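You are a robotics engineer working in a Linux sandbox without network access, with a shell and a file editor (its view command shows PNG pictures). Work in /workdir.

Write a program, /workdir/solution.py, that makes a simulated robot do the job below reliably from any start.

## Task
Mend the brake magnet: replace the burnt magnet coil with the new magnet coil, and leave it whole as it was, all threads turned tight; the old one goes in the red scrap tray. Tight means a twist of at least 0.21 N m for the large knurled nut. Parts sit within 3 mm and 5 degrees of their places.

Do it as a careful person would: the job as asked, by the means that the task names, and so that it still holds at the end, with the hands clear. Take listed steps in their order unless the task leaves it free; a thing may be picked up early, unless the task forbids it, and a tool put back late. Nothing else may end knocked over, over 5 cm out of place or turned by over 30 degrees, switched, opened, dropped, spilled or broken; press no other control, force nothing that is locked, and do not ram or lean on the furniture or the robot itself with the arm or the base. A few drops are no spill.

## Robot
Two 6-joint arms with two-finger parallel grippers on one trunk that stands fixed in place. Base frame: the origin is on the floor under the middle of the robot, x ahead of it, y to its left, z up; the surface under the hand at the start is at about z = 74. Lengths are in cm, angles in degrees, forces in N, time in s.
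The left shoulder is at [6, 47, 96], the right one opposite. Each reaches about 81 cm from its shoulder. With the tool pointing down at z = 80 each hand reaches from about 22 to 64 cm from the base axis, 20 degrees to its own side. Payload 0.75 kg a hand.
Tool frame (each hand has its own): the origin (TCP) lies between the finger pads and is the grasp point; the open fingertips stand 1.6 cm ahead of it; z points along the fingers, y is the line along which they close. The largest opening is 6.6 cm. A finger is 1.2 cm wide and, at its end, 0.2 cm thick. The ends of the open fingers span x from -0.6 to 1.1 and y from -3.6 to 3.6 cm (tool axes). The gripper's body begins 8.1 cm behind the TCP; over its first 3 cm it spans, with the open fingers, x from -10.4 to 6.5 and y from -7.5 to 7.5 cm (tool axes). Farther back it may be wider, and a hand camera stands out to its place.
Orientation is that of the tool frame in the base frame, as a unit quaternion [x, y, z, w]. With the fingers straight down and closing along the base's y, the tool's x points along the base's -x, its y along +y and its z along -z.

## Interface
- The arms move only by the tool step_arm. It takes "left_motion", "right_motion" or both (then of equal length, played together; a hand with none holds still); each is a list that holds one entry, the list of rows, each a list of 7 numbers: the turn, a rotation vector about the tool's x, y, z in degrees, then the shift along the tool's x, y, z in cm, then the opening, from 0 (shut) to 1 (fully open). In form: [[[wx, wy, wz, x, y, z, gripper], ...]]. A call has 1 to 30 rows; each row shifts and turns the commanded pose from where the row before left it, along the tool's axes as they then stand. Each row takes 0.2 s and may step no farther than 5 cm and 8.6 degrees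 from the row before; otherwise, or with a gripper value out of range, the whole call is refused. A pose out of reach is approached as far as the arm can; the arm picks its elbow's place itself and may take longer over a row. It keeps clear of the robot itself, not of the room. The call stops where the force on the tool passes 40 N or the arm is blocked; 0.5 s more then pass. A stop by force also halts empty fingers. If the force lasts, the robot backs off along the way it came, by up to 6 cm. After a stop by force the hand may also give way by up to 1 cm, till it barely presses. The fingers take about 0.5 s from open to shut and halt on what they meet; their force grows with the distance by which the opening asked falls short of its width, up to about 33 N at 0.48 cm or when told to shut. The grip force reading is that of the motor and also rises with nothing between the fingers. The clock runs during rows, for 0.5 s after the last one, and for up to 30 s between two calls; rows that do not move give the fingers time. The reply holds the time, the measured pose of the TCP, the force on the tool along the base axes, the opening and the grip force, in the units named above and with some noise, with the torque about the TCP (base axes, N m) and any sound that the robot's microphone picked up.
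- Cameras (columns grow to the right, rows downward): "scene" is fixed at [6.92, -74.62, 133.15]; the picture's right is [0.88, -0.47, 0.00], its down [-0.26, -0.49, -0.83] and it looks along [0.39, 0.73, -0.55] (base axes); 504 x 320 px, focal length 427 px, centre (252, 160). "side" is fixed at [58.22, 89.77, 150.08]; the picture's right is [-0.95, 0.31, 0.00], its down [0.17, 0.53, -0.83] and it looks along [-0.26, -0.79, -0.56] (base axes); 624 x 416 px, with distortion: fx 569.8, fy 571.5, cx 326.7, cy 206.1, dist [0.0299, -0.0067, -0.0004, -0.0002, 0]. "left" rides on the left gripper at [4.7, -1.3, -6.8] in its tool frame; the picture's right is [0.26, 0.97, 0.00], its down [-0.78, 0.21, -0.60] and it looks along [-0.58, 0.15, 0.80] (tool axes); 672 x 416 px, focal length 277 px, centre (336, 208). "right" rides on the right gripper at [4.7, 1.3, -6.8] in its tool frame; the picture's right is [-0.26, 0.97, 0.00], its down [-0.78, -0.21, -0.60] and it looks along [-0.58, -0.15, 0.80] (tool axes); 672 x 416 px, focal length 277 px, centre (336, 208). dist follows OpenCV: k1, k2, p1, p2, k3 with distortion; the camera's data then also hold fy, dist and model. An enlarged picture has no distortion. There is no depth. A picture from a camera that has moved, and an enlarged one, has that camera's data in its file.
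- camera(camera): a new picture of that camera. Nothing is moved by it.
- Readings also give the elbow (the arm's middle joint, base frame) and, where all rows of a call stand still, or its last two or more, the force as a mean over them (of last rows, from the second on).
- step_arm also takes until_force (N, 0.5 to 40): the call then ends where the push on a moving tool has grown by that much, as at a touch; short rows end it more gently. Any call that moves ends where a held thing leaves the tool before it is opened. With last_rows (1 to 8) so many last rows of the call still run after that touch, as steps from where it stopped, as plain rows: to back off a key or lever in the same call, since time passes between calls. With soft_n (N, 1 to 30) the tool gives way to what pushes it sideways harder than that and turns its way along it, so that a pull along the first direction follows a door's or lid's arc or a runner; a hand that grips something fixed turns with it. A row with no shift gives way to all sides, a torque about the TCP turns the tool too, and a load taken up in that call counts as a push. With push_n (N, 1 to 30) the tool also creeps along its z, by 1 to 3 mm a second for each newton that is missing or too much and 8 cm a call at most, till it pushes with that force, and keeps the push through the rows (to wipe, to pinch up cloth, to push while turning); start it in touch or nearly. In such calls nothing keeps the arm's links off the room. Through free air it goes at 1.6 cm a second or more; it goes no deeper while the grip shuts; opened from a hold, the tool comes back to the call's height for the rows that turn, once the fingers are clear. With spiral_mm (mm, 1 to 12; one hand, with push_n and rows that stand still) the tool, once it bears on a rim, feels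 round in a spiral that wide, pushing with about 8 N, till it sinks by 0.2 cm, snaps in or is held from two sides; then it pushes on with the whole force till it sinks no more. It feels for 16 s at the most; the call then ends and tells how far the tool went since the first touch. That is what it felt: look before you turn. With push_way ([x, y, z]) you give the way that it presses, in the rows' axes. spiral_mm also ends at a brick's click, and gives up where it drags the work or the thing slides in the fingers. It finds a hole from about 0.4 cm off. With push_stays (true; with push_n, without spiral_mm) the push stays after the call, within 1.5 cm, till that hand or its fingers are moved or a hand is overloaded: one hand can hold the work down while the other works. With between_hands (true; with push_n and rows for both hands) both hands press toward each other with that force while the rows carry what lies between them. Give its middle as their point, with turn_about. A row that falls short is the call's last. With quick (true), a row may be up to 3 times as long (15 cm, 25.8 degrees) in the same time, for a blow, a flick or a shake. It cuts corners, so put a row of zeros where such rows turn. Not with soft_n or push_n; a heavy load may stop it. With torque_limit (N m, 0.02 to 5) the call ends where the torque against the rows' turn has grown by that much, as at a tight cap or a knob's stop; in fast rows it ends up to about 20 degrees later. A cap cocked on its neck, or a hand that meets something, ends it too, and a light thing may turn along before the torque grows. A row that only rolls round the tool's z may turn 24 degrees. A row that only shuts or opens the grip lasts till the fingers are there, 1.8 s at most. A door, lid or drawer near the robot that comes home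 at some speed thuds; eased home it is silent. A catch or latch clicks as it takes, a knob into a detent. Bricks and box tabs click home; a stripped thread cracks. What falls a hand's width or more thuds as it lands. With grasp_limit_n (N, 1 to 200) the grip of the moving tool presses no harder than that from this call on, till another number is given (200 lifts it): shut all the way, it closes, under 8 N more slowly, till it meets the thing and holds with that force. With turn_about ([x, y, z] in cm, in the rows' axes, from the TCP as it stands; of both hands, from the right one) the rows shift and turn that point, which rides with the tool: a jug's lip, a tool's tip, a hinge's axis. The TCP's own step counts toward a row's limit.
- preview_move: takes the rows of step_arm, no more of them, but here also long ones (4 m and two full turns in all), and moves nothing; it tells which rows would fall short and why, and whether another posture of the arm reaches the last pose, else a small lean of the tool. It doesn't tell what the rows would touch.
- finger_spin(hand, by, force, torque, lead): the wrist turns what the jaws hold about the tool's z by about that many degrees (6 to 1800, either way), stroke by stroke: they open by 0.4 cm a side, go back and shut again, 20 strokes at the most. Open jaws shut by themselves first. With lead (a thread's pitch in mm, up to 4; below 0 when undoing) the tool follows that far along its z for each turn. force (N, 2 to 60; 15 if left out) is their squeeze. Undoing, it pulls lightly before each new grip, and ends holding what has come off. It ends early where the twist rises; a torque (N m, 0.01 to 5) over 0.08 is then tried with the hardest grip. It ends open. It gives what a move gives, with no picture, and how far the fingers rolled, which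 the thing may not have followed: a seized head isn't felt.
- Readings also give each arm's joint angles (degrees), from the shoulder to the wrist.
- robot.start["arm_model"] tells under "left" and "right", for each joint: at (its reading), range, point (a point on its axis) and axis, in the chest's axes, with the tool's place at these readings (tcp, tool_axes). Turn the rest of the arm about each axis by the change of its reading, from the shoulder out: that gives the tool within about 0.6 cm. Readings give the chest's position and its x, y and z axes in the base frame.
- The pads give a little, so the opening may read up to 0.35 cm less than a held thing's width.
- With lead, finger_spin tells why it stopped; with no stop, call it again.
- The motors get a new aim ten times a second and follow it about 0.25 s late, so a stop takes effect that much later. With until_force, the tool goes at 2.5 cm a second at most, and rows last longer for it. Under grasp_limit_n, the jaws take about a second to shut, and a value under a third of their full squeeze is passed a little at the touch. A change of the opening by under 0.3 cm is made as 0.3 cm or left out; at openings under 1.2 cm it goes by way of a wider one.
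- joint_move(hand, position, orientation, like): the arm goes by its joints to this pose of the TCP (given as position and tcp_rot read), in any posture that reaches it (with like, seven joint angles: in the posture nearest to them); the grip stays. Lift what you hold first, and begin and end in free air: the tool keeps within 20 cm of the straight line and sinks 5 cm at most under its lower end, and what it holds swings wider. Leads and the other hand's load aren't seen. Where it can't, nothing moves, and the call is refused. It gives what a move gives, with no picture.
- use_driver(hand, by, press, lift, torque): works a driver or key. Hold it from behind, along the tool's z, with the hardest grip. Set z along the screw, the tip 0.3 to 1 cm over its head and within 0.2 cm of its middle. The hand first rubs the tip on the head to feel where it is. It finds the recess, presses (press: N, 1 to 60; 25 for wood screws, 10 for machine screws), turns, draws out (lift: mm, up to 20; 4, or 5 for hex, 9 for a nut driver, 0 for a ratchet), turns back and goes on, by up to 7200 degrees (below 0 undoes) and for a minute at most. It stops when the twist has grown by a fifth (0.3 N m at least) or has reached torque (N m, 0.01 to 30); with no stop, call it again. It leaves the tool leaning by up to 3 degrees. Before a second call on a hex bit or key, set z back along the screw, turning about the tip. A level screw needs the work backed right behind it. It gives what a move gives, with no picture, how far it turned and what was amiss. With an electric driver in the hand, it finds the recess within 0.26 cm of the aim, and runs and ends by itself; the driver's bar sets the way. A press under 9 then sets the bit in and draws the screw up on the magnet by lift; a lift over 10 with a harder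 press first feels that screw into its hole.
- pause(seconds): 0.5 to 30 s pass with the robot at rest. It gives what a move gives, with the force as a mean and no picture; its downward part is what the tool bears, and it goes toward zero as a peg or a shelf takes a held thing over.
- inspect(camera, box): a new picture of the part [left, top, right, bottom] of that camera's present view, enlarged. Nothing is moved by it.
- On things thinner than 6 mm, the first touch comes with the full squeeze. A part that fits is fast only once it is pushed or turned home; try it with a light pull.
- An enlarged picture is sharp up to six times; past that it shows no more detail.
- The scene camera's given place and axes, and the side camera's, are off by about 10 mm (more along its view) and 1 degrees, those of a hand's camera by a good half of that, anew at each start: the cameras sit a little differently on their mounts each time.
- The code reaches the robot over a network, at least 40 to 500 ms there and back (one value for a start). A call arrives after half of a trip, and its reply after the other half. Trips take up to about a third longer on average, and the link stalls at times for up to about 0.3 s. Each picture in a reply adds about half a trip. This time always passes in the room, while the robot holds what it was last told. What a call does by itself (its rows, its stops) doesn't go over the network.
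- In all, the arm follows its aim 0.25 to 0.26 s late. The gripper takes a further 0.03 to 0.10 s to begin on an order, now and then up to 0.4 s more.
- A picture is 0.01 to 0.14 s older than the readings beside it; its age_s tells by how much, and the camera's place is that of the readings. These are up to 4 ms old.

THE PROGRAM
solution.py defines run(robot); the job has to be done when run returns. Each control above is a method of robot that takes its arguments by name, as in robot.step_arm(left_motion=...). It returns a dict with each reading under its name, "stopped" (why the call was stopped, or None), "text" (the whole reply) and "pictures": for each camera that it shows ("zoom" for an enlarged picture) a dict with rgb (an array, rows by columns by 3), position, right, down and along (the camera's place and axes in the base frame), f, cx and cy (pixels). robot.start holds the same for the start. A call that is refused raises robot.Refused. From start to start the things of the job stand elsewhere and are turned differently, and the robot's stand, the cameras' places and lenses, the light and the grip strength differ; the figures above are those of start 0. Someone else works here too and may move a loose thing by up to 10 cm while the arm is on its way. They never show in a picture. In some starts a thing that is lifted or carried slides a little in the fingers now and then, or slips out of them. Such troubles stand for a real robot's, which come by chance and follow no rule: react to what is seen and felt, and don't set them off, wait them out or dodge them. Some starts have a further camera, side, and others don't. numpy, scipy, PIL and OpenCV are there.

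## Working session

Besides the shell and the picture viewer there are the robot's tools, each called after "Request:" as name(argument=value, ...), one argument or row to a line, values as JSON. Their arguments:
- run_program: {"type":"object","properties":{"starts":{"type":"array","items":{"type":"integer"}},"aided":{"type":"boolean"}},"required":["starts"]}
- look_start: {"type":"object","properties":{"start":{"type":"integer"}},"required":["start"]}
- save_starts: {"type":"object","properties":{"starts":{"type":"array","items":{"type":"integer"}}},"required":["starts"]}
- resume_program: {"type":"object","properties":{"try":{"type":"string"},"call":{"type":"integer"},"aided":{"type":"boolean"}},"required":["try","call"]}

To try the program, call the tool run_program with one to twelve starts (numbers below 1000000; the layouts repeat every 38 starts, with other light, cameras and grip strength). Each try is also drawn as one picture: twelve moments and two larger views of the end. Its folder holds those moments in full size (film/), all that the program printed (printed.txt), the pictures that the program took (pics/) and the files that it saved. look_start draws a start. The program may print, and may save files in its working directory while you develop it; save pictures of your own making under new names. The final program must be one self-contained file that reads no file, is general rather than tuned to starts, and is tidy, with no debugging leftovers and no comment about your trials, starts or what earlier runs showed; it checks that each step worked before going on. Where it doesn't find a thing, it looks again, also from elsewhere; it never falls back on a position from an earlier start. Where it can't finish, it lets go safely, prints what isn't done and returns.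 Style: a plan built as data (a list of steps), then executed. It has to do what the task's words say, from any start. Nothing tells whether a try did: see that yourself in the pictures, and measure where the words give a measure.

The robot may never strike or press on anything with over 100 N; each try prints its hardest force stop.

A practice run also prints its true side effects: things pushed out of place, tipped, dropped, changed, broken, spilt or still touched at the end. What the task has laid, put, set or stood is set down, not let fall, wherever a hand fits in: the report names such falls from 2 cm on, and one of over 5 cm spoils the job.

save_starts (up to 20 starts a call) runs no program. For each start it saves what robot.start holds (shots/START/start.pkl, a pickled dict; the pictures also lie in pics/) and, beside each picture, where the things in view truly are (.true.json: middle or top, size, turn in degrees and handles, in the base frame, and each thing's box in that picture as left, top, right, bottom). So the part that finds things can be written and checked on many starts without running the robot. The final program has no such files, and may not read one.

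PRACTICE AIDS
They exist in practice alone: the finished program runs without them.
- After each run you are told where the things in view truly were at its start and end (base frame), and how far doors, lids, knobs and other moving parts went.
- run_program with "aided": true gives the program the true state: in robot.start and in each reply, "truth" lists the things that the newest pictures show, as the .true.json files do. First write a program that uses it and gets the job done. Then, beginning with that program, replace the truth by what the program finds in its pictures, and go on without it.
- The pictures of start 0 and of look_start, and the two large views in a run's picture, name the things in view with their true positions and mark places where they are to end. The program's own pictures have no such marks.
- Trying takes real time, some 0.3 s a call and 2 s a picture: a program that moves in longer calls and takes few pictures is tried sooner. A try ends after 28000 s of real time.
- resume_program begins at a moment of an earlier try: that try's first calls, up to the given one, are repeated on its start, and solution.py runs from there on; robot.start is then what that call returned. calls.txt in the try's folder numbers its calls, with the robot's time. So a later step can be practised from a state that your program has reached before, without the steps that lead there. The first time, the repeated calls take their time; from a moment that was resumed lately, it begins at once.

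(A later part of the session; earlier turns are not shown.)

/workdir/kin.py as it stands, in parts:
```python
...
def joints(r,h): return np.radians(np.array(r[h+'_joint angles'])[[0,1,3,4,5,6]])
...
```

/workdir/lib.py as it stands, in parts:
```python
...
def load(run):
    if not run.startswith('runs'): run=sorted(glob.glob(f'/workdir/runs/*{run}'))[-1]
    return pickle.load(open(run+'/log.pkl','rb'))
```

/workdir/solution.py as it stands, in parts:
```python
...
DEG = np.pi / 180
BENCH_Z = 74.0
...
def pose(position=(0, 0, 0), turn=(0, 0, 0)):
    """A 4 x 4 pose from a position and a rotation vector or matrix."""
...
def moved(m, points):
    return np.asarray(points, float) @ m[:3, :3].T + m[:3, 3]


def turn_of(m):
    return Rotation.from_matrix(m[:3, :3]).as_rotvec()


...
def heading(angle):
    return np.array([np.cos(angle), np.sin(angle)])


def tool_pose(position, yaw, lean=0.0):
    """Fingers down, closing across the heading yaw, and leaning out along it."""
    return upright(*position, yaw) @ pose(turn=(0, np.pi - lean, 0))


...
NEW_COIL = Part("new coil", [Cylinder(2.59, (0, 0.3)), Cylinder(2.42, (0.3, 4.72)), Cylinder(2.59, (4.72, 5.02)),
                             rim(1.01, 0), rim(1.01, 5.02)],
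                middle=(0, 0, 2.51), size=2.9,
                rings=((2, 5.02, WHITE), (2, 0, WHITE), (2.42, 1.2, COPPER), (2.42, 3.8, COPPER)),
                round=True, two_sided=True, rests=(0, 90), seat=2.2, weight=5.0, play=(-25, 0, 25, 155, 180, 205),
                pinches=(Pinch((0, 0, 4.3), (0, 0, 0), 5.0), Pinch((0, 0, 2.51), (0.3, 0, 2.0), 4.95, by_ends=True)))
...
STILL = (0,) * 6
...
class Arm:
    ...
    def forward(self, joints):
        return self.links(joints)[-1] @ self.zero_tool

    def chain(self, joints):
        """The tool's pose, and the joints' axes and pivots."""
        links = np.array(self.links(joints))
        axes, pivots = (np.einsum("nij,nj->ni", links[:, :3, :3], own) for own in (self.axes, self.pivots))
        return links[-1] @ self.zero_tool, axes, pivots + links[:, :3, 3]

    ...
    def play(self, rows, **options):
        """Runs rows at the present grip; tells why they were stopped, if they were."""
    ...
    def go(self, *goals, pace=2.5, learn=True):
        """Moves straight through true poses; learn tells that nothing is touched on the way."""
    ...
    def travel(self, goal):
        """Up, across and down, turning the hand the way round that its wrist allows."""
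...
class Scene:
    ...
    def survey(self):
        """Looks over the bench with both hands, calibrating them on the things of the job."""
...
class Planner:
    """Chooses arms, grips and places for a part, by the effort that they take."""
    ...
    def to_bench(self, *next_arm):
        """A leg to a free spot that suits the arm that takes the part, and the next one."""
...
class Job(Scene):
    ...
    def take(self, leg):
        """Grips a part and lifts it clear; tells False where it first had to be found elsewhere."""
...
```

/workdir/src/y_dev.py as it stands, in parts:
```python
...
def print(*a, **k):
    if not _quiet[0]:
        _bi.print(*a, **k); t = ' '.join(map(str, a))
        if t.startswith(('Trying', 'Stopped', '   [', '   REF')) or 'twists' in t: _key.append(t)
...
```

```bash
cd /workdir && sleep 20; cat /tmp/a.txt; python3 - <<'E'
import pickle,numpy as np
np.set_printoptions(precision=2,suppress=True,linewidth=200)
log=pickle.load(open('runs/024_start18/log.pkl','rb'))
for i in (114,115,116,117,118):
    k=log[i][1]; print(i,{a:b for a,b in k.items() if 'motion' not in a}); print(np.array(k['right_motion'][0])[:8]); print(log[i][2]['text'].split('\n')[-2:])
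E
```

```text
107 16 q [ 58.3  55.2  34.6   1.1  83.3   0.3] c-q [ 0.1 -0.9  2.1  0.2 -1.2 -0.6] tau [-0.2 -1.0 -0.5 -0.0  0.1  0.0] d 60 z 88.4 None
109 5 q [57.4 58.5 43.2  1.7 64.5 -1.1] c-q [ 0.1 -0.5  1.8  0.1 -1.2 -0.4] tau [-0.2 -0.9  0.3 -0.1  0.8 -0.0] d 63 z 81.0 None
111 2 q [57.4 58.8 42.5  1.4 64.7 -1.1] c-q [ 0.2 -0.4  0.9  0.1 -0.7 -0.3] tau [ 0.4  1.6  3.1  0.1  2.5  0.0] d 63 z 81.1 None
112 3 q [57.4 61.3 42.8  1.5 61.6 -1.0] c-q [ 0.3 -0.6  2.5  0.3 -1.5 -0.5] tau [-0.3 -2.0 -1.1 -0.1 -0.1 -0.1] d 63 z 78.4 None
113 2 q [57.4 61.2 43.1  1.5 61.3 -0.8] c-q [ 0.3 -0.5  2.1  0.4 -1.2 -0.7] tau [ 0.1 -0.8  1.5  0.2  1.8  0.1] d 63 z 78.3 None
114 8 q [57.4 61.1 42.1  1.5 63.5 -0.7] c-q [ 0.3 -3.9  1.2  0.2 -0.7 -0.4] tau [-0.5  4.3 -0.4 -0.3 -2.7 -0.0] d 63 z 78.8 new coil
115 2 q [57.5 61.1 42.3  1.2 63.6 -0.6] c-q [ 0.2 -3.9  1.9  0.4 -0.9 -0.6] tau [-0.1  3.4 -2.2  0.1 -4.1  0.1] d 63 z 78.7 new coil
116 2 q [57.6 61.0 42.5  1.2 63.5 -0.7] c-q [-0.0 -4.3  1.8  0.5 -1.2 -0.6] tau [ 0.3  2.7 -3.9  0.0 -5.3 -0.0] d 63 z 78.7 new coil
117 11 q [57.5 60.9 41.9  1.4 67.2 -0.7] c-q [-10.7 -36.6  38.1  -3.0  -0.5  24.0] tau [-0.1  1.0  0.6 -0.1  0.2 -0.0] d 62 z 78.9 new coil
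118 25 q [57.5 60.9 42.8  1.3 68.8 -0.6] c-q [ 99.0 -99.0 -99.0 -99.0  99.0 -99.0] tau [-0.7  0.7 -0.3 -0.3 -0.6  0.0] d 61 z 78.3 new coil
119 25 q [57.5 60.5 43.2  1.4 72.4 -0.7] c-q [-62.5  99.0 -99.0  22.9  99.0 -81.7] tau [ 0.1  1.2 -0.1 -0.0 -0.7  0.0] d 59 z 78.5 new coil
120 24 q [57.5 60.0 44.0  1.3 74.7 -0.8] c-q [-99.0 -99.0  99.0 -99.0 -99.0  99.0] tau [-0.3  0.4 -0.8 -0.1 -1.0  0.0] d 58 z 78.5 new coil
121 23 q [57.5 59.7 44.6  1.2 77.8 -0.7] c-q [-99.0  99.0 -99.0  99.0 -99.0 -33.2] tau [-0.2 -3.4 -3.5 -0.0 -1.9  0.0] d 57 z 78.6 new coil
122 23 q [57.5 59.1 44.5  1.1 82.6 -0.6] c-q [ 99.0  99.0 -99.0  23.2 -99.0 -81.8] tau [ 0.7  0.9 -0.4  0.2 -0.9 -0.0] d 56 z 79.3 new coil
123 23 q [57.5 58.5 44.6  1.1 85.7 -0.7] c-q [ 99.0  99.0 -99.0  99.0  99.0  99.0] tau [-0.0  1.0 -0.3  0.0 -0.8  0.0] d 55 z 80.0 new coil
124 22 q [57.5 57.7 43.6  1.0 91.2 -0.6] c-q [-99.0 -99.0  99.0  99.0  99.0  99.0] tau [-0.2  0.7 -0.7 -0.0 -1.1  0.0] d 54 z 81.6 new coil
125 22 q [ -5.1   5.8 136.1  26.4  33.0 -84.3] c-q [ 0.1  0.1  0.1 -2.1 -0.5  1.8] tau [ 0.3  0.3  0.1  0.0  0.2 -0.0] d 30 z 82.4 new coil
127 3 q [  1.6  12.8 133.1   8.1  31.0 -63.0] c-q [-0.0  0.1 -0.4 -2.7 -0.3  2.4] tau [-0.2  1.3  2.8 -0.1  1.4  0.1] d 30 z 79.2 new coil
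128 4 q [  1.5  14.2 133.6   8.0  28.9 -62.7] c-q [-0.3  0.4  0.2 -2.7 -0.2  2.1] tau [ 0.3 -1.6 -0.9  0.1  0.1 -0.1] d 30 z 78.3 new coil
129 2 q [  1.5  14.2 133.6   7.6  28.9 -62.1] c-q [-0.3  0.5  0.1 -2.3 -0.3  1.5] tau [-0.2  0.2  0.1 -0.0  0.1  0.0] d 30 z 78.3 None
130 7 q [  1.4   4.2 131.8   5.8  40.3 -60.0] c-q [ 0.1 -0.6 -0.5 -1.9  0.2  1.8] tau [-0.0  1.6  1.1 -0.0 -0.1  0.0] d 30 z 84.0 None
132 13 q [  3.0  -3.7 129.5   1.3  54.1   5.0] c-q [ 0.6  0.8 -0.3 -1.7  0.1  1.7] tau [-0.2 -0.5 -0.2 -0.1  0.2 -0.0] d 28 z 88.8 None
134 5 q [   3.3   10.0  130.8    1.3   38.9    5.0] c-q [ 0.0  0.4  0.2 -2.3 -0.0  2.0] tau [ 0.0 -0.8 -0.8  0.1 -0.0  0.0] d 30 z 81.2 None
136 3 q [   3.2   15.2  131.6    1.2   32.9    5.4] c-q [-0.1  0.5  0.2 -2.6 -0.1  1.8] tau [-0.1 -1.0 -0.9  0.1 -0.1  0.1] d 30 z 78.3 None
137 2 q [   3.2   15.2  131.7    1.1   32.7    5.6] c-q [-0.1  0.5  0.1 -2.4  0.1  1.7] tau [ 0.1 -2.0 -1.8  0.2 -0.1  0.0] d 30 z 78.2 None
138 6 q [   3.3   11.6  130.9    0.7   36.9    5.9] c-q [-0.2 -1.2 -0.4 -1.7  0.2  1.4] tau [ 0.3  2.7  1.5  0.2 -0.2  0.0] d 30 z 80.4 new coil
139 16 q [ 45.9  31.5  71.0   1.2  77.1  22.0] c-q [-0.1  0.5 -0.6 -0.2 -0.0  0.0] tau [ 0.3  2.9  4.4  0.1  2.1 -0.0] d 50 z 91.9 new coil
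141 4 q [ 44.7  37.3  66.5   1.7  77.2  20.8] c-q [ 0.1  0.5  0.3 -0.3 -0.3  0.3] tau [-0.3  0.1  0.0 -0.2  0.1 -0.0] d 52 z 89.1 new coil
142 2 q [ 44.7  37.5  67.0   1.7  76.6  20.9] c-q [ 0.2  0.5  0.2 -0.5 -0.3  0.3] tau [-0.3  0.2  0.1 -0.2  0.1 -0.0] d 52 z 88.7 new coil
143 2 q [ 44.7  37.5  67.8   1.7  76.1  20.9] c-q [ 0.3  0.5 -0.5 -0.5  0.3  0.4] tau [-0.5  0.7 -0.3 -0.2 -0.4 -0.0] d 51 z 88.3 new coil
144 2 q [ 44.9  37.5  66.9   1.7  76.7  21.0] c-q [ 0.2  0.5 -0.6 -0.6  0.0  0.3] tau [ 0.1  3.1  4.5  0.0  2.2  0.0] d 52 z 88.7 new coil
146 2 q [ 44.9  37.9  67.3   1.7  75.8  20.8] c-q [ 0.0  0.5  0.2 -0.2 -0.3  0.1] tau [-0.4  0.2 -0.0 -0.3  0.0 -0.0] d 52 z 88.1 new coil
147 2 q [ 44.9  38.0  67.7   1.6  75.6  20.9] c-q [-0.1  0.5 -0.2 -0.1  0.1  0.2] tau [-0.3  0.5 -0.2 -0.2 -0.2 -0.0] d 52 z 87.9 new coil
148 2 q [ 44.9  38.0  67.1   1.7  76.1  21.0] c-q [-0.1 -0.3 -0.4 -0.1 -0.1 -0.2] tau [ 0.3  3.2  3.5 -0.0  1.3 -0.0] d 52 z 88.2 new coil
149 2 q [ 44.9  38.0  67.8   1.9  75.4  20.9] c-q [-0.0 -0.3 -0.2 -0.3  0.2 -0.1] tau [ 0.6  1.3 -1.1  0.2 -1.4  0.0] d 52 z 87.9 new coil
150 2 q [ 44.8  38.0  67.3   1.8  76.0  20.5] c-q [ 0.1 -0.3 -0.6 -0.5  0.0  0.3] tau [ 0.3  3.1  2.7  0.1  0.8  0.0] d 52 z 88.1 new coil
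114 {}
[[ 0.04 -0.71  0.05 -0.44 -0.01 -0.69  0.  ]
 [ 0.04 -0.71  0.05 -0.44 -0.01 -0.68  0.  ]
 [ 0.04 -0.71  0.05 -0.45 -0.01 -0.68  0.  ]
 [ 0.04 -0.71  0.05 -0.46 -0.01 -0.67  0.  ]
 [-0.   -0.   -0.01 -0.14  0.01 -0.55  0.  ]
 [-0.   -0.   -0.01 -0.14  0.01 -0.55  0.  ]
 [-0.   -0.   -0.01 -0.14  0.01 -0.55  0.  ]
 [ 0.    0.    0.    0.    0.    0.    0.  ]]
['chest position: [-0.0, 0.0, 96.01]', 'chest axes: [[1.0, 0.0, 0.0], [0.0, 1.0, 0.0], [0.0, 0.0, 1.0]]']
115 {}
[[-0.03  0.85 -0.21  0.5   0.1   0.39  0.  ]
 [ 0.    0.    0.    0.    0.    0.    0.  ]]
['chest position: [-0.0, 0.0, 96.01]', 'chest axes: [[1.0, 0.0, 0.0], [0.0, 1.0, 0.0], [0.0, 0.0, 1.0]]']
116 {}
[[-0.06 -0.84  0.21 -0.37 -0.19 -0.47  0.  ]
 [ 0.    0.    0.    0.    0.    0.    0.  ]]
['chest position: [-0.0, 0.0, 96.01]', 'chest axes: [[1.0, 0.0, 0.0], [0.0, 1.0, 0.0], [0.0, 0.0, 1.0]]']
117 {}
[[ 0.03 -0.32 -0.05 -0.65  0.1  -2.84  0.  ]
 [ 0.03 -0.32 -0.05 -0.67  0.1  -2.83  0.  ]
 [ 0.03 -0.32 -0.05 -0.68  0.09 -2.83  0.  ]
 [ 0.03 -0.32 -0.05 -0.7   0.09 -2.83  0.  ]
 [ 1.17  1.8   5.7   2.25 -1.73 -0.58  0.  ]
 [ 1.17  1.8   5.7   2.09 -1.95 -0.47  0.  ]
 [ 1.17  1.8   5.7   1.89 -2.16 -0.37  0.  ]
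 [ 1.1   0.89  5.54  1.67 -2.3  -0.44  0.  ]]
['stops so far: 1, the hardest at 40 N', 'stopped in row 3 (right hand): the force on the tool passed its limit at 40 N (the readings are from after the stop); the commanded pose is now the measured one']
118 {}
[[ 0.01 -1.13 -0.01 -0.58  0.1  -3.05  0.  ]
 [ 0.01 -1.13 -0.01 -0.64  0.1  -3.03  0.  ]
 [ 0.01 -1.13 -0.01 -0.7   0.1  -3.02  0.  ]
 [ 0.01 -1.13 -0.01 -0.76  0.1  -3.01  0.  ]
 [ 0.01 -1.13 -0.01 -0.82  0.1  -2.99  0.  ]
 [-0.13  0.23 -0.26  2.7  -1.56 -0.58  0.  ]
 [-0.13  0.23 -0.26  2.71 -1.55 -0.57  0.  ]
 [-0.13  0.23 -0.26  2.72 -1.54 -0.57  0.  ]]
['stops so far: 2, the hardest at 40 N', 'stopped in row 3 (right hand): the force on the tool passed its limit at 40 N (the readings are from after the stop); the commanded pose is now the measured one']
```

```bash
cd /workdir && cat > t40.py <<'E'
import pickle,glob,numpy as np,os
np.set_printoptions(precision=1,suppress=True,linewidth=200)
for f in sorted(glob.glob('runs/*/log.pkl')):
    try: log=pickle.load(open(f,'rb'))
    except Exception as e: continue
    prev={};out=[]
    for i,(n,k,r) in enumerate(log):
        for h,s in (('left',47),('right',-47)):
            if h+'_joint angles' not in r: continue
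            q=np.array(r[h+'_joint angles']);p=np.array(r[h+'_position']);w=r[h+'_gripper_width']
            if h in prev and h+'_motion' in k:
                q0,p0,w0=prev[h]
                if 4.7<w<5.2 and r[h+'_gripper_force']>20 and q0[1]>48 and (q0[1]-q[1]>0.7 or r.get('stopped')):
                    out.append(f'  {i} {h} q2 {q0[1]}->{q[1]} q3 {q0[3]}->{q[3]} q5 {q0[5]}->{q[5]} d {np.hypot(p0[0]-6,p0[1]-s):.0f} z {p0[2]:.1f}->{p[2]:.1f} rows {len(k[h+"_motion"][0])} F {r[h+"_force"]} {"STOP "+r["stopped"][:70] if r.get("stopped") else ""}')
            prev[h]=q,p,w
    if out: print(f);print('\n'.join(out))
E
python3 t40.py
```

```text
Traceback (most recent call last):
  File "/workdir/t40.py", line 7, in <module>
    for i,(n,k,r) in enumerate(log):
          ^^^^^^^
ValueError: not enough values to unpack (expected 3, got 2)
```

```bash
cd /workdir && sed -i 's/    prev={};out=\[\]/    if not log or any(len(e)!=3 for e in log): continue\n    prev={};out=[]/' t40.py && python3 t40.py
```

```text
runs/012_start3/log.pkl
  87 left q2 58.3->58.3 q3 47.7->45.2 q5 57.9->62.1 d 64 z 80.6->81.7 rows 13 F [1.2, -2.3, 0.0] STOP stopped in row 9 (left hand): the force on the tool passed its limit a
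runs/017_start3/log.pkl
  98 left q2 48.3->46.9 q3 66.6->66.2 q5 66.0->68.0 d 53 z 78.9->80.4 rows 7 F [7.1, -8.4, -8.3] 
runs/018_start0/log.pkl
  82 left q2 53.1->49.0 q3 55.8->48.6 q5 60.6->73.1 d 60 z 79.9->87.6 rows 13 F [0.5, -1.3, -9.6] 
  85 left q2 48.5->15.1 q3 48.6->107.0 q5 73.1->45.7 d 60 z 88.0->88.0 rows 12 F [-1.5, 1.7, -1.5] 
runs/018_start35/log.pkl
  102 right q2 57.0->54.1 q3 47.5->38.1 q5 70.4->82.9 d 60 z 80.6->88.3 rows 13 F [4.4, 6.0, -7.8] 
  159 right q2 53.5->52.8 q3 40.0->41.1 q5 81.7->80.7 d 60 z 88.0->88.0 rows 2 F [15.7, 19.3, -4.2] 
runs/018_start9/log.pkl
  81 right q2 49.6->45.3 q3 60.7->53.8 q5 63.9->76.0 d 57 z 80.6->88.2 rows 11 F [4.2, 5.5, -8.7] 
  146 right q2 67.9->67.7 q3 28.6->29.9 q5 71.0->70.2 d 64 z 78.8->78.4 rows 2 F [-7.4, -15.6, -1.8] STOP stopped in row 2 (right hand): the force on the tool passed its limit 
  147 right q2 67.7->65.4 q3 29.9->34.5 q5 70.2->69.5 d 64 z 78.4->78.3 rows 22 F [-6.4, -17.9, -1.3] STOP stopped in row 3 (right hand): the force on the tool passed its limit 
  148 right q2 65.4->63.8 q3 34.5->37.4 q5 69.5->69.8 d 63 z 78.3->78.3 rows 22 F [0.8, 1.3, -1.2] STOP stopped in row 3 (right hand): the force on the tool passed its limit 
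  149 right q2 63.8->62.8 q3 37.4->39.3 q5 69.8->71.1 d 62 z 78.3->78.4 rows 22 F [-4.2, -8.5, -0.8] STOP stopped in row 3 (right hand): the force on the tool passed its limit 
  150 right q2 62.8->62.6 q3 39.3->39.4 q5 71.1->74.0 d 61 z 78.4->78.4 rows 22 F [-4.9, -10.2, -2.1] STOP stopped in row 4 (right hand): the force on the tool passed its limit 
  151 right q2 62.6->61.9 q3 39.4->40.7 q5 74.0->75.7 d 60 z 78.4->78.3 rows 22 F [-4.2, -11.7, -1.6] STOP stopped in row 4 (right hand): the force on the tool passed its limit 
  152 right q2 61.9->61.6 q3 40.7->41.4 q5 75.7->77.4 d 59 z 78.3->78.3 rows 21 F [1.5, 3.3, 0.2] STOP stopped in row 4 (right hand): the force on the tool passed its limit 
  153 right q2 61.6->60.7 q3 41.4->42.7 q5 77.4->79.8 d 58 z 78.3->78.6 rows 21 F [2.1, 5.1, -1.9] STOP stopped in row 4 (right hand): the force on the tool passed its limit 
  154 right q2 60.7->7.2 q3 42.7->136.1 q5 79.8->33.3 d 57 z 78.6->81.7 rows 22 F [0.4, 0.0, -0.2] 
runs/023_start34/log.pkl
  119 left q2 51.7->51.0 q3 61.7->60.4 q5 63.7->66.7 d 56 z 78.0->79.4 rows 7 F [1.4, -2.8, -10.1] 
  121 left q2 50.9->33.2 q3 60.4->73.9 q5 66.6->69.7 d 56 z 79.4->89.1 rows 12 F [1.7, -1.1, -0.1] 
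  140 right q2 56.6->55.7 q3 51.7->50.6 q5 72.9->75.7 d 56 z 78.1->79.7 rows 7 F [2.7, 1.8, -8.3] 
  141 right q2 55.7->23.9 q3 50.6->83.8 q5 75.7->73.5 d 56 z 79.7->92.0 rows 9 F [9.2, 10.2, -3.6] 
runs/023_start6/log.pkl
  87 left q2 55.2->22.4 q3 52.5->93.0 q5 72.0->63.1 d 57 z 79.2->88.7 rows 14 F [0.4, 0.1, 0.0] 
  103 right q2 54.7->54.0 q3 56.3->54.7 q5 58.9->62.0 d 60 z 78.3->79.7 rows 8 F [6.5, 5.1, -8.9] 
  104 right q2 54.0->7.9 q3 54.7->109.4 q5 62.0->48.3 d 60 z 79.7->91.8 rows 11 F [7.1, 6.9, -4.7] 
runs/024_start11/log.pkl
  85 left q2 54.9->51.2 q3 52.0->43.6 q5 66.7->79.4 d 59 z 79.9->87.9 rows 13 F [2.8, -2.4, -8.3] 
  86 left q2 51.2->19.7 q3 43.6->96.7 q5 79.4->57.2 d 59 z 87.9->89.1 rows 14 F [0.7, -0.1, -0.3] 
runs/024_start18/log.pkl
  117 right q2 61.0->60.9 q3 42.5->41.9 q5 63.4->67.2 d 63 z 78.9->79.0 rows 11 F [0.0, -0.2, -1.4] STOP stopped in row 3 (right hand): the force on the tool passed its limit 
  118 right q2 60.9->60.9 q3 41.9->42.7 q5 67.2->68.8 d 62 z 79.0->78.5 rows 25 F [3.3, 3.1, -2.1] STOP stopped in row 3 (right hand): the force on the tool passed its limit 
  119 right q2 60.9->60.4 q3 42.7->43.2 q5 68.8->72.3 d 61 z 78.5->78.6 rows 25 F [2.2, 3.8, -3.0] STOP stopped in row 4 (right hand): the force on the tool passed its limit 
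  120 right q2 60.4->59.9 q3 43.2->44.1 q5 72.3->74.7 d 60 z 78.6->78.7 rows 24 F [3.5, 4.7, -2.1] STOP stopped in row 4 (right hand): the force on the tool passed its limit 
  121 right q2 59.9->59.6 q3 44.1->44.5 q5 74.7->77.9 d 59 z 78.7->78.7 rows 23 F [5.8, 8.5, 3.2] STOP stopped in row 4 (right hand): the force on the tool passed its limit 
  122 right q2 59.6->59.0 q3 44.5->44.7 q5 77.9->82.5 d 57 z 78.7->79.4 rows 23 F [1.3, 4.4, -2.7] STOP stopped in row 4 (right hand): the force on the tool passed its limit 
  123 right q2 59.0->58.5 q3 44.7->44.6 q5 82.5->85.7 d 56 z 79.4->80.1 rows 23 F [2.3, 3.6, -2.8] STOP stopped in row 4 (right hand): the force on the tool passed its limit 
  124 right q2 58.5->57.6 q3 44.6->43.6 q5 85.7->91.2 d 55 z 80.1->81.7 rows 22 F [3.3, 4.6, -2.5] STOP stopped in row 4 (right hand): the force on the tool passed its limit 
  125 right q2 57.6->5.8 q3 43.6->136.1 q5 91.2->33.0 d 54 z 81.7->82.5 rows 22 F [0.4, 0.6, -0.3] 
```

```bash
cd /workdir && cat tab.py | head -30; cat lib.py; ls exp; cat > t41.py <<'E'
import json,glob,numpy as np
for s in range(38):
    T={}
    for f in glob.glob(f'shots/{s}/pics/*.true.json'):
        d=json.load(open(f)); d=d if isinstance(d,list) else d.get('things',d)
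        for t in d:
            if 'centre' in t: T[t['name']]=t
    out=f'{s:2d}'
    for n in ('brake magnet frame','new magnet coil','red scrap tray'):
        if n not in T: out+=' ?';continue
        c=np.array(T[n]['centre'][:2]);out+=f' | {c[0]:5.1f} {c[1]:6.1f} y{T[n]["yaw"]:5.0f} L{np.hypot(*(c-(6,47))):4.0f} R{np.hypot(*(c-(6,-47))):4.0f}'
    print(out)
E
python3 t41.py
```

```text
import json,pickle,numpy as np
for s in range(38):
    t=json.load(open(f'shots/{s}/pics/000_scene.true.json'))['things']
    d=pickle.load(open(f'shots/{s}/start.pkl','rb'))
    T={x['name']:x for x in t}
    o=f"{s:2d} "
    for n in ['brake magnet frame','yoke plate','new magnet coil','red scrap tray','leaflet']:
        x=T.get(n)
        o+= f"| {x['centre']} {x['yaw']:.0f} " if x else '| none '
    print(o, list(d['pictures']))
    print('     ',[ (x['name'],x['size']) for x in t if x['name'] not in ('scrap',)] if s<3 else [x['size'] for x in t if x['name']!='scrap'], d['left_position'],d['right_position'],d['chest position'])
import pickle,time,types,glob,sys,json
exec(''.join(open(f).read() for f in sorted(glob.glob('/workdir/src/[a-h]_*.py'))))
np.set_printoptions(precision=2,suppress=True,linewidth=220,sign=' ',floatmode='fixed')
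def load(run):
    if not run.startswith('runs'): run=sorted(glob.glob(f'/workdir/runs/*{run}'))[-1]
    return pickle.load(open(run+'/log.pkl','rb'))
e15.py
e16.py
e19.py
e20.py
e21.py
 0 |  36.7   -4.9 y  -99 L  60 R  52 |  35.1  -34.6 y  129 L  87 R  32 |  39.5   17.0 y  -90 L  45 R  72
 1 |  39.7   -4.2 y   -7 L  61 R  54 |  44.8  -29.6 y  -97 L  86 R  43 |  39.5   22.0 y  -90 L  42 R  77
 2 |  34.7   -8.5 y  -83 L  62 R  48 |  37.5  -24.9 y  160 L  78 R  38 |  39.5   27.0 y  -90 L  39 R  81
 3 |  37.0   -9.5 y  -83 L  64 R  49 |  43.4  -26.6 y  -94 L  83 R  43 |  39.5   17.0 y  -90 L  45 R  72
 4 |  51.8   14.8 y  -54 L  56 R  77 |  49.2  -19.9 y   93 L  80 R  51 |  49.5   37.0 y  -90 L  45 R  95
 5 |  44.2    5.3 y -145 L  57 R  65 |  43.9   -9.5 y  158 L  68 R  53 |  49.5   27.0 y  -90 L  48 R  86
 6 |  38.0  -18.2 y  -53 L  73 R  43 |  52.9  -10.3 y  170 L  74 R  60 |  44.5   22.0 y  -90 L  46 R  79
 7 |  43.0   -4.3 y -100 L  63 R  57 |  36.6  -26.8 y  175 L  80 R  37 |  44.5   22.0 y  -90 L  46 R  79
 8 |  45.0    4.5 y -109 L  58 R  65 |  45.0  -18.1 y  114 L  76 R  49 |  44.5   27.0 y  -90 L  43 R  83
 9 |  42.6   -3.1 y  -62 L  62 R  57 |  36.8   14.3 y  -33 L  45 R  69 |  39.5   32.0 y  -90 L  37 R  86
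10 |  33.6   -9.2 y  -65 L  63 R  47 |  39.9  -21.7 y   86 L  77 R  42 |  34.5   22.0 y  -90 L  38 R  75
11 |  46.3    4.2 y  -39 L  59 R  65 |  52.3  -13.1 y -135 L  76 R  57 |  49.5   27.0 y  -90 L  48 R  86
12 |  32.4   14.4 y  -67 L  42 R  67 |  44.8  -15.7 y -159 L  74 R  50 |  39.5   37.0 y  -90 L  35 R  90
13 |  42.3    9.0 y  -81 L  53 R  67 |  48.0  -11.9 y  -22 L  72 R  55 |  44.5   27.0 y  -90 L  43 R  83
14 |  36.6   13.6 y -109 L  45 R  68 |  32.3   -9.0 y -114 L  62 R  46 |  34.5   32.0 y  -90 L  32 R  84
15 |  42.0    8.8 y -131 L  52 R  66 |  42.0   -5.7 y  168 L  64 R  55 |  39.5   32.0 y  -90 L  37 R  86
16 |  35.7  -14.4 y -118 L  68 R  44 |  41.9  -39.3 y   -3 L  93 R  37 |  34.5   17.0 y  -90 L  41 R  70
17 |  45.1   -2.8 y  -78 L  63 R  59 |  41.3  -24.2 y   34 L  79 R  42 |  44.5   32.0 y  -90 L  41 R  88
18 |  42.3  -10.2 y  -91 L  68 R  52 |  39.8    6.4 y   71 L  53 R  63 |  39.5   22.0 y  -90 L  42 R  77
19 |  36.1   10.8 y -123 L  47 R  65 |  28.7  -15.7 y   68 L  67 R  39 |  34.5   32.0 y  -90 L  32 R  84
20 |  44.2  -10.5 y  -64 L  69 R  53 |  42.0  -24.4 y  -99 L  80 R  43 |  44.5   17.0 y  -90 L  49 R  75
21 |  46.5   -5.3 y  -59 L  66 R  58 |  47.8  -23.3 y   -3 L  82 R  48 |  44.5   22.0 y  -90 L  46 R  79
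22 |  39.4    8.1 y  -97 L  51 R  64 |  43.2   -6.1 y  -53 L  65 R  55 |  39.5   37.0 y  -90 L  35 R  90
23 |  38.0   -4.7 y -137 L  61 R  53 |  46.8  -17.9 y -106 L  77 R  50 |  44.5   32.0 y  -90 L  41 R  88
24 |  42.8    3.1 y  -84 L  57 R  62 |  55.1  -10.9 y -132 L  76 R  61 |  49.5   27.0 y  -90 L  48 R  86
25 |  47.1    9.4 y  -69 L  56 R  70 |  52.0   -7.2 y  126 L  71 R  61 |  44.5   32.0 y  -90 L  41 R  88
26 |  34.8  -13.0 y -125 L  67 R  45 |  33.3  -34.0 y   -2 L  85 R  30 |  39.5   17.0 y  -90 L  45 R  72
27 |  43.9    8.0 y -114 L  54 R  67 |  49.5  -16.4 y -150 L  77 R  53 |  49.5   32.0 y  -90 L  46 R  90
28 |  50.7   10.4 y  -53 L  58 R  73 |  56.4  -26.8 y  100 L  89 R  54 |  49.5   32.0 y  -90 L  46 R  90
29 |  38.1    7.5 y  -42 L  51 R  63 |  54.8  -27.7 y  -84 L  89 R  52 |  44.5   27.0 y  -90 L  43 R  83
30 |  43.1  -10.7 y -126 L  69 R  52 |  57.3  -17.6 y   34 L  82 R  59 |  49.5   17.0 y  -90 L  53 R  77
31 |  37.5  -10.5 y  -88 L  66 R  48 |  35.5  -35.3 y -151 L  87 R  32 |  34.5   22.0 y  -90 L  38 R  75
32 |  33.7    6.5 y  -49 L  49 R  60 |  35.9  -12.8 y   97 L  67 R  45 |  39.5   32.0 y  -90 L  37 R  86
33 |  35.4    1.3 y  -62 L  54 R  57 |  37.0  -30.0 y   32 L  83 R  35 |  39.5   22.0 y  -90 L  42 R  77
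34 |  39.2  -13.5 y  -89 L  69 R  47 |  50.5  -12.4 y -146 L  74 R  56 |  44.5   12.0 y  -90 L  52 R  70
35 |  47.1   -4.1 y -128 L  66 R  59 |  53.6  -32.0 y  -70 L  92 R  50 |  49.5   17.0 y  -90 L  53 R  77
36 |  44.1    6.7 y  -85 L  55 R  66 |  58.0  -17.3 y -107 L  83 R  60 |  44.5   37.0 y  -90 L  40 R  92
37 |  46.4   -4.2 y -133 L  65 R  59 |  42.1  -18.9 y  102 L  75 R  46 |  49.5   17.0 y  -90 L  53 R  77
```

```bash
cd /workdir && cat build.sh && cat > exp/e22.py <<'E'
def raw(arm, q, rows=2, still=4):
    target = arm.forward(q); step = inv(arm.command) @ target; arm.command = target
    turn, shift = turn_of(step), step[:3, 3]
    return arm.play([np.r_[turn / DEG, moved(pose(turn=-turn * k / rows), shift)] / rows for k in range(rows)] + [STILL] * still)
def ewt(arm):
    m, ax, pv = arm.chain(arm.joints)
    return np.array([norm(p[:2] - arm.shoulder[:2]) for p in (pv[2], pv[4], moved(m, (0, 0, 1.8)))])
def run(robot):
    job = Job(robot); job.survey()
    for _ in range(3):
        leg = Planner(job, NEW_COIL).to_bench()
        if job.take(leg): break
    arm = leg.arm
    yaw = -arm.side * 62 * DEG
    for lean in (-15, 0, 15, 32):
        for w in (50, 52, 54, 55.5, 57, 58.2):
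            t = w + 20 * np.sin(lean * DEG)
            if t > 66: break
            goal = tool_pose((*(arm.shoulder[:2] + t * heading(yaw)), BENCH_Z + 10), yaw, lean * DEG)
            if w == 50: arm.travel(goal)
            else: arm.go(goal)
            q = arm.joints.copy(); e = ewt(arm)
            stop = raw(arm, q - np.r_[0, 5, 0, 0, 0, 0] * DEG)
            print(f'twists lean {lean} ewt {e} q {q[[1,2,4]]/DEG} rose {(q[1]-arm.joints[1])/DEG:.2f} {stop} {arm.opening}')
            if q[1] - arm.joints[1] < 1 * DEG:
                q = arm.joints.copy(); q[4] += (lean + 45) * DEG
                raw(arm, q, 12); q[1] -= 8 * DEG; raw(arm, q, 6)
                print('tucked', arm.joints / DEG)
                break
E
./build.sh exp/e22.py && tail -c 300 solution.py
```

```text
#!/bin/bash
cd /workdir
case "$1" in
 final) cat src/[a-h]_*.py > solution.py;;
 dev) cat src/[a-h]_*.py src/y_dev.py > solution.py;;
 *) cat src/[a-h]_*.py "$1" src/y_dev.py > solution.py;;
esac
python3 -m py_compile solution.py
n(robot):
    lg = _L[0] = _Logger(robot)
    try: _run(lg)
    except Exception: _bi.print(_tb.format_exc()); _key.append('CRASH ' + _tb.format_exc()[-180:])
    finally:
        _pickle.dump(lg.log, open('log.pkl', 'wb'))
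        _bi.print(' ' * 600)
        for l in _key[-6:]: _bi.print(l[:200])
```

Request:
run_program(
  starts=[35,18,28,9],
  aided=true,
)

```text
start 35: the program ran to its end; ended at 158 s after 71 calls; force stops 4, the hardest at 40 N; side effects: bm coil is still touched; picture: runs/025_start35/film.png
truly, at the start (base frame, cm): brake magnet frame middle [47.1, -4.1, 78.7], turned -128.0 degrees; new magnet coil middle [53.6, -32.0, 76.5], turned -70.0 degrees; yoke plate middle [48.3, -5.1, 81.8], turned -128.0 degrees; large knurled nut middle [47.1, -4.1, 83.4], turned -128.0 degrees; burnt magnet coil middle [47.1, -4.1, 78.7], turned -128.0 degrees; scrap top [49.5, 17.0, 74.4], turned -90.0 degrees; red scrap tray middle [49.5, 17.0, 75.5], turned -90.0 degrees; leaflet middle [70.3, -20.3, 87.3], turned -94.0 degrees
truly, at the end (base frame, cm): brake magnet frame middle [47.1, -4.1, 78.7], turned -128.0 degrees; new magnet coil middle [24.6, -12.3, 90.1], turned -162.0 degrees; yoke plate middle [48.3, -5.1, 81.8], turned -128.0 degrees; large knurled nut middle [47.1, -4.1, 83.4], turned -128.0 degrees; burnt magnet coil middle [47.1, -4.1, 78.7], turned -128.0 degrees; scrap top [49.5, 17.0, 74.4], turned -90.0 degrees; red scrap tray middle [49.5, 17.0, 75.5], turned -90.0 degrees
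ists lean 15 ewt [ 26.18  55.11  60.78] q [ 47.64  57.71  59.59] rose 3.13 None 4.96
   [61 step_arm t=133.8] stopped in row 4 (right hand): the force on the tool passed its limit at 40 N (the reading []
twists lean 15 ewt [ 27.44  56.83  62.3 ] q [ 52.57  49.    63.93] rose 0.08 stopped in row 4 (right hand): the force on the tool passed its limit at 40 N (the readings are from after the stop); the commanded pose is now the measured one 4.96
tucked [ 61.98  45.83  49.27  -2.1  123.28  -3.1 ]
twists lean 32 ewt [ 23.11  49.45  61.07] q [ 37.87  80.77  29.14] rose 3.31 None 4.96
twists lean 32 ewt [ 24.7   51.68  63.09] q [ 42.64  73.28  32.56] rose 3.34 None 4.96
   [69 step_arm t=151.2] stopped in row 5 (right hand): the force on the tool passed its limit at 40 N (the reading []
twists lean 32 ewt [ 25.87  53.67  65.05] q [ 46.56  65.57  36.4 ] rose 0.28 stopped in row 5 (right hand): the force on the tool passed its limit at 40 N (the readings are from after the stop); the commanded pose is now the measured one 4.96
tucked [ 61.93  39.54  65.86  -1.64 112.85  -3.69]
                                                                                                                                                                                                                                                                                                                                                                                                                                                                                                                                                                                                                        
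   [61 step_arm t=133.8] stopped in row 4 (right hand): the force on the tool passed its limit at 40 N (the reading []
twists lean 15 ewt [ 27.44  56.83  62.3 ] q [ 52.57  49.    63.93] rose 0.08 stopped in row 4 (right hand): the force on the tool passed its limit at 40 N (the readings are from after the stop); the c
twists lean 32 ewt [ 23.11  49.45  61.07] q [ 37.87  80.77  29.14] rose 3.31 None 4.96
twists lean 32 ewt [ 24.7   51.68  63.09] q [ 42.64  73.28  32.56] rose 3.34 None 4.96
   [69 step_arm t=151.2] stopped in row 5 (right hand): the force on the tool passed its limit at 40 N (the reading []
twists lean 32 ewt [ 25.87  53.67  65.05] q [ 46.56  65.57  36.4 ] rose 0.28 stopped in row 5 (right hand): the force on the tool passed its limit at 40 N (the readings are from after the stop); the c

start 18: the program ran to its end; ended at 165 s after 72 calls; force stops 1, the hardest at 40 N; side effects: bm coil is still touched; picture: runs/025_start18/film.png
truly, at the start (base frame, cm): brake magnet frame middle [42.3, -10.2, 78.7], turned -91.0 degrees; new magnet coil middle [39.8, 6.4, 76.5], turned 71.0 degrees; yoke plate middle [43.8, -10.2, 81.8], turned -91.0 degrees; large knurled nut middle [42.3, -10.2, 83.4], turned -91.0 degrees; burnt magnet coil middle [42.3, -10.2, 78.7], turned -91.0 degrees; scrap top [39.5, 22.0, 74.4], turned -90.0 degrees; red scrap tray middle [39.5, 22.0, 75.5], turned -90.0 degrees; leaflet middle [60.4, -6.1, 87.3], turned -91.0 degrees
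truly, at the end (base frame, cm): brake magnet frame middle [42.3, -10.2, 78.7], turned -91.0 degrees; new magnet coil middle [36.2, -10.3, 81.6], turned 51.0 degrees; yoke plate middle [43.8, -10.2, 81.8], turned -91.0 degrees; large knurled nut middle [42.3, -10.2, 83.4], turned -91.0 degrees; burnt magnet coil middle [42.3, -10.2, 78.7], turned -91.0 degrees; scrap top [39.5, 22.0, 74.4], turned -90.0 degrees; leaflet middle [60.4, -6.1, 87.3], turned -91.0 degrees; red scrap tray middle [39.5, 22.0, 75.5], turned -90.0 degrees
None 5.02
   [71 step_arm t=164.8] stopped in row 3 (left hand): the force on the tool passed its limit at 40 N (the readings []
   REFUSED step_arm row 1 steps farther than a row can; nothing moved
Traceback (most recent call last):
  File "solution.py", line 1559, in run
    try: _run(lg)
         ~~~~^^^^
  File "solution.py", line 1478, in run
    raw(arm, q, 12); q[1] -= 8 * DEG; raw(arm, q, 6)
                                      ~~~^^^^^^^^^^^
  File "solution.py", line 1455, in raw
    return arm.play([np.r_[turn / DEG, moved(pose(turn=-turn * k / rows), shift)] / rows for k in range(rows)] + [STILL] * still)
           ~~~~~~~~^^^^^^^^^^^^^^^^^^^^^^^^^^^^^^^^^^^^^^^^^^^^^^^^^^^^^^^^^^^^^^^^^^^^^^^^^^^^^^^^^^^^^^^^^^^^^^^^^^^^^^^^^^^^^^
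  File "solution.py", line 603, in play
    reply = self.robot.step_arm(**{self.name + "_motion": [rows[first:first + 30]]}, **options)
  File "solution.py", line 1506, in call
    try: r = getattr(s._r, name)(**k)
             ~~~~~~~~~~~~~~~~~~~^^^^^
Refused: row 1 steps farther than a row can; nothing moved

                                                                                                                                                                                                                                                                                                                                                                                                                                                                                                                                                                                                                        
twists lean 32 ewt [ 23.4   49.8   63.07] q [ 38.68  79.68  24.19] rose 2.80 None 5.02
twists lean 32 ewt [ 24.6   51.71  64.9 ] q [ 42.31  73.05  27.49] rose 2.87 None 5.02
twists lean 32 ewt [ 25.89  53.83  67.01] q [ 46.59  64.76  31.52] rose 0.29 None 5.02
   [71 step_arm t=164.8] stopped in row 3 (left hand): the force on the tool passed its limit at 40 N (the readings []
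   REFUSED step_arm row 1 steps farther than a row can; nothing moved
CRASH wer()
           ~~~~~~~~~~~~^^
Refused: row 1 steps farther than a row can; nothing moved

start 28: the program ran to its end; ended at 161 s after 72 calls; force stops 3, the hardest at 40 N; side effects: bm coil is still touched; picture: runs/025_start28/film.png
truly, at the start (base frame, cm): brake magnet frame middle [50.7, 10.4, 78.7], turned -53.0 degrees; new magnet coil middle [56.4, -26.8, 76.5], turned 100.0 degrees; yoke plate middle [51.9, 11.3, 81.8], turned -53.0 degrees; large knurled nut middle [50.7, 10.4, 83.4], turned -53.0 degrees; burnt magnet coil middle [50.7, 10.4, 78.7], turned -53.0 degrees; scrap top [49.5, 32.0, 74.4], turned -90.0 degrees; red scrap tray middle [49.5, 32.0, 75.5], turned -90.0 degrees
truly, at the end (base frame, cm): brake magnet frame middle [50.7, 10.4, 78.7], turned -53.0 degrees; new magnet coil middle [36.9, 10.7, 82.3], turned 166.0 degrees; yoke plate middle [51.9, 11.3, 81.8], turned -53.0 degrees; large knurled nut middle [50.7, 10.4, 83.4], turned -53.0 degrees; burnt magnet coil middle [50.7, 10.4, 78.7], turned -53.0 degrees; scrap top [49.5, 32.0, 74.4], turned -90.0 degrees; red scrap tray middle [49.5, 32.0, 75.5], turned -90.0 degrees; leaflet middle [71.8, -1.4, 87.3], turned -94.0 degrees
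.30 None 4.9
   [71 step_arm t=161.0] stopped in row 2 (right hand): the force on the tool passed its limit at 40 N (the reading []
   REFUSED step_arm row 1 steps farther than a row can; nothing moved
Traceback (most recent call last):
  File "solution.py", line 1559, in run
    try: _run(lg)
         ~~~~^^^^
  File "solution.py", line 1478, in run
    raw(arm, q, 12); q[1] -= 8 * DEG; raw(arm, q, 6)
                                      ~~~^^^^^^^^^^^
  File "solution.py", line 1455, in raw
    return arm.play([np.r_[turn / DEG, moved(pose(turn=-turn * k / rows), shift)] / rows for k in range(rows)] + [STILL] * still)
           ~~~~~~~~^^^^^^^^^^^^^^^^^^^^^^^^^^^^^^^^^^^^^^^^^^^^^^^^^^^^^^^^^^^^^^^^^^^^^^^^^^^^^^^^^^^^^^^^^^^^^^^^^^^^^^^^^^^^^^
  File "solution.py", line 603, in play
    reply = self.robot.step_arm(**{self.name + "_motion": [rows[first:first + 30]]}, **options)
  File "solution.py", line 1506, in call
    try: r = getattr(s._r, name)(**k)
             ~~~~~~~~~~~~~~~~~~~^^^^^
Refused: row 1 steps farther than a row can; nothing moved

                                                                                                                                                                                                                                                                                                                                                                                                                                                                                                                                                                                                                        
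twists lean 32 ewt [ 23.36  49.91  62.17] q [ 38.57  79.18  28.05] rose 3.47 None 4.9
twists lean 32 ewt [ 24.79  51.94  63.9 ] q [ 42.9   72.23  31.61] rose 3.39 None 4.9
twists lean 32 ewt [ 26.05  54.01  65.88] q [ 47.14  64.07  35.8 ] rose 0.30 None 4.9
   [71 step_arm t=161.0] stopped in row 2 (right hand): the force on the tool passed its limit at 40 N (the reading []
   REFUSED step_arm row 1 steps farther than a row can; nothing moved
CRASH wer()
           ~~~~~~~~~~~~^^
Refused: row 1 steps farther than a row can; nothing moved

start 9: the program ran to its end; ended at 180 s after 72 calls; force stops 3, the hardest at 40 N; side effects: bm coil is still touched; picture: runs/025_start9/film.png
truly, at the start (base frame, cm): brake magnet frame middle [42.6, -3.1, 78.7], turned -62.0 degrees; new magnet coil middle [36.8, 14.3, 76.5], turned -33.0 degrees; yoke plate middle [44.0, -2.4, 81.8], turned -62.0 degrees; large knurled nut middle [42.6, -3.1, 83.4], turned -62.0 degrees; burnt magnet coil middle [42.6, -3.1, 78.7], turned -62.0 degrees; scrap top [39.5, 32.0, 74.4], turned -90.0 degrees; red scrap tray middle [39.5, 32.0, 75.5], turned -90.0 degrees; leaflet middle [62.7, 2.7, 87.3], turned -89.0 degrees
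truly, at the end (base frame, cm): brake magnet frame middle [42.6, -3.1, 78.7], turned -62.0 degrees; new magnet coil middle [36.4, -9.1, 80.9], turned -48.0 degrees; yoke plate middle [44.0, -2.4, 81.8], turned -62.0 degrees; large knurled nut middle [42.6, -3.1, 83.4], turned -62.0 degrees; burnt magnet coil middle [42.6, -3.1, 78.7], turned -62.0 degrees; scrap top [39.5, 32.0, 74.4], turned -90.0 degrees; leaflet middle [62.7, 2.7, 87.3], turned -89.0 degrees; red scrap tray middle [39.5, 32.0, 75.5], turned -90.0 degrees; magnet wire reel middle [63.5, -41.0, 79.8], turned 0.0 degrees
.28 None 4.9
   [71 step_arm t=179.3] stopped in row 3 (left hand): the force on the tool passed its limit at 40 N (the readings []
   REFUSED step_arm row 1 steps farther than a row can; nothing moved
Traceback (most recent call last):
  File "solution.py", line 1559, in run
    try: _run(lg)
         ~~~~^^^^
  File "solution.py", line 1478, in run
    raw(arm, q, 12); q[1] -= 8 * DEG; raw(arm, q, 6)
                                      ~~~^^^^^^^^^^^
  File "solution.py", line 1455, in raw
    return arm.play([np.r_[turn / DEG, moved(pose(turn=-turn * k / rows), shift)] / rows for k in range(rows)] + [STILL] * still)
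           ~~~~~~~~^^^^^^^^^^^^^^^^^^^^^^^^^^^^^^^^^^^^^^^^^^^^^^^^^^^^^^^^^^^^^^^^^^^^^^^^^^^^^^^^^^^^^^^^^^^^^^^^^^^^^^^^^^^^^^
  File "solution.py", line 603, in play
    reply = self.robot.step_arm(**{self.name + "_motion": [rows[first:first + 30]]}, **options)
  File "solution.py", line 1506, in call
    try: r = getattr(s._r, name)(**k)
             ~~~~~~~~~~~~~~~~~~~^^^^^
Refused: row 1 steps farther than a row can; nothing moved

                                                                                                                                                                                                                                                                                                                                                                                                                                                                                                                                                                                                                        
twists lean 32 ewt [ 23.35  49.74  61.74] q [ 38.53  79.88  28.16] rose 3.07 None 4.9
twists lean 32 ewt [ 24.58  51.54  63.46] q [ 42.24  73.76  30.84] rose 3.09 None 4.9
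twists lean 32 ewt [ 25.88  53.7   65.55] q [ 46.57  65.42  35.07] rose 0.28 None 4.9
   [71 step_arm t=179.3] stopped in row 3 (left hand): the force on the tool passed its limit at 40 N (the readings []
   REFUSED step_arm row 1 steps farther than a row can; nothing moved
CRASH wer()
           ~~~~~~~~~~~~^^
Refused: row 1 steps farther than a row can; nothing moved
```

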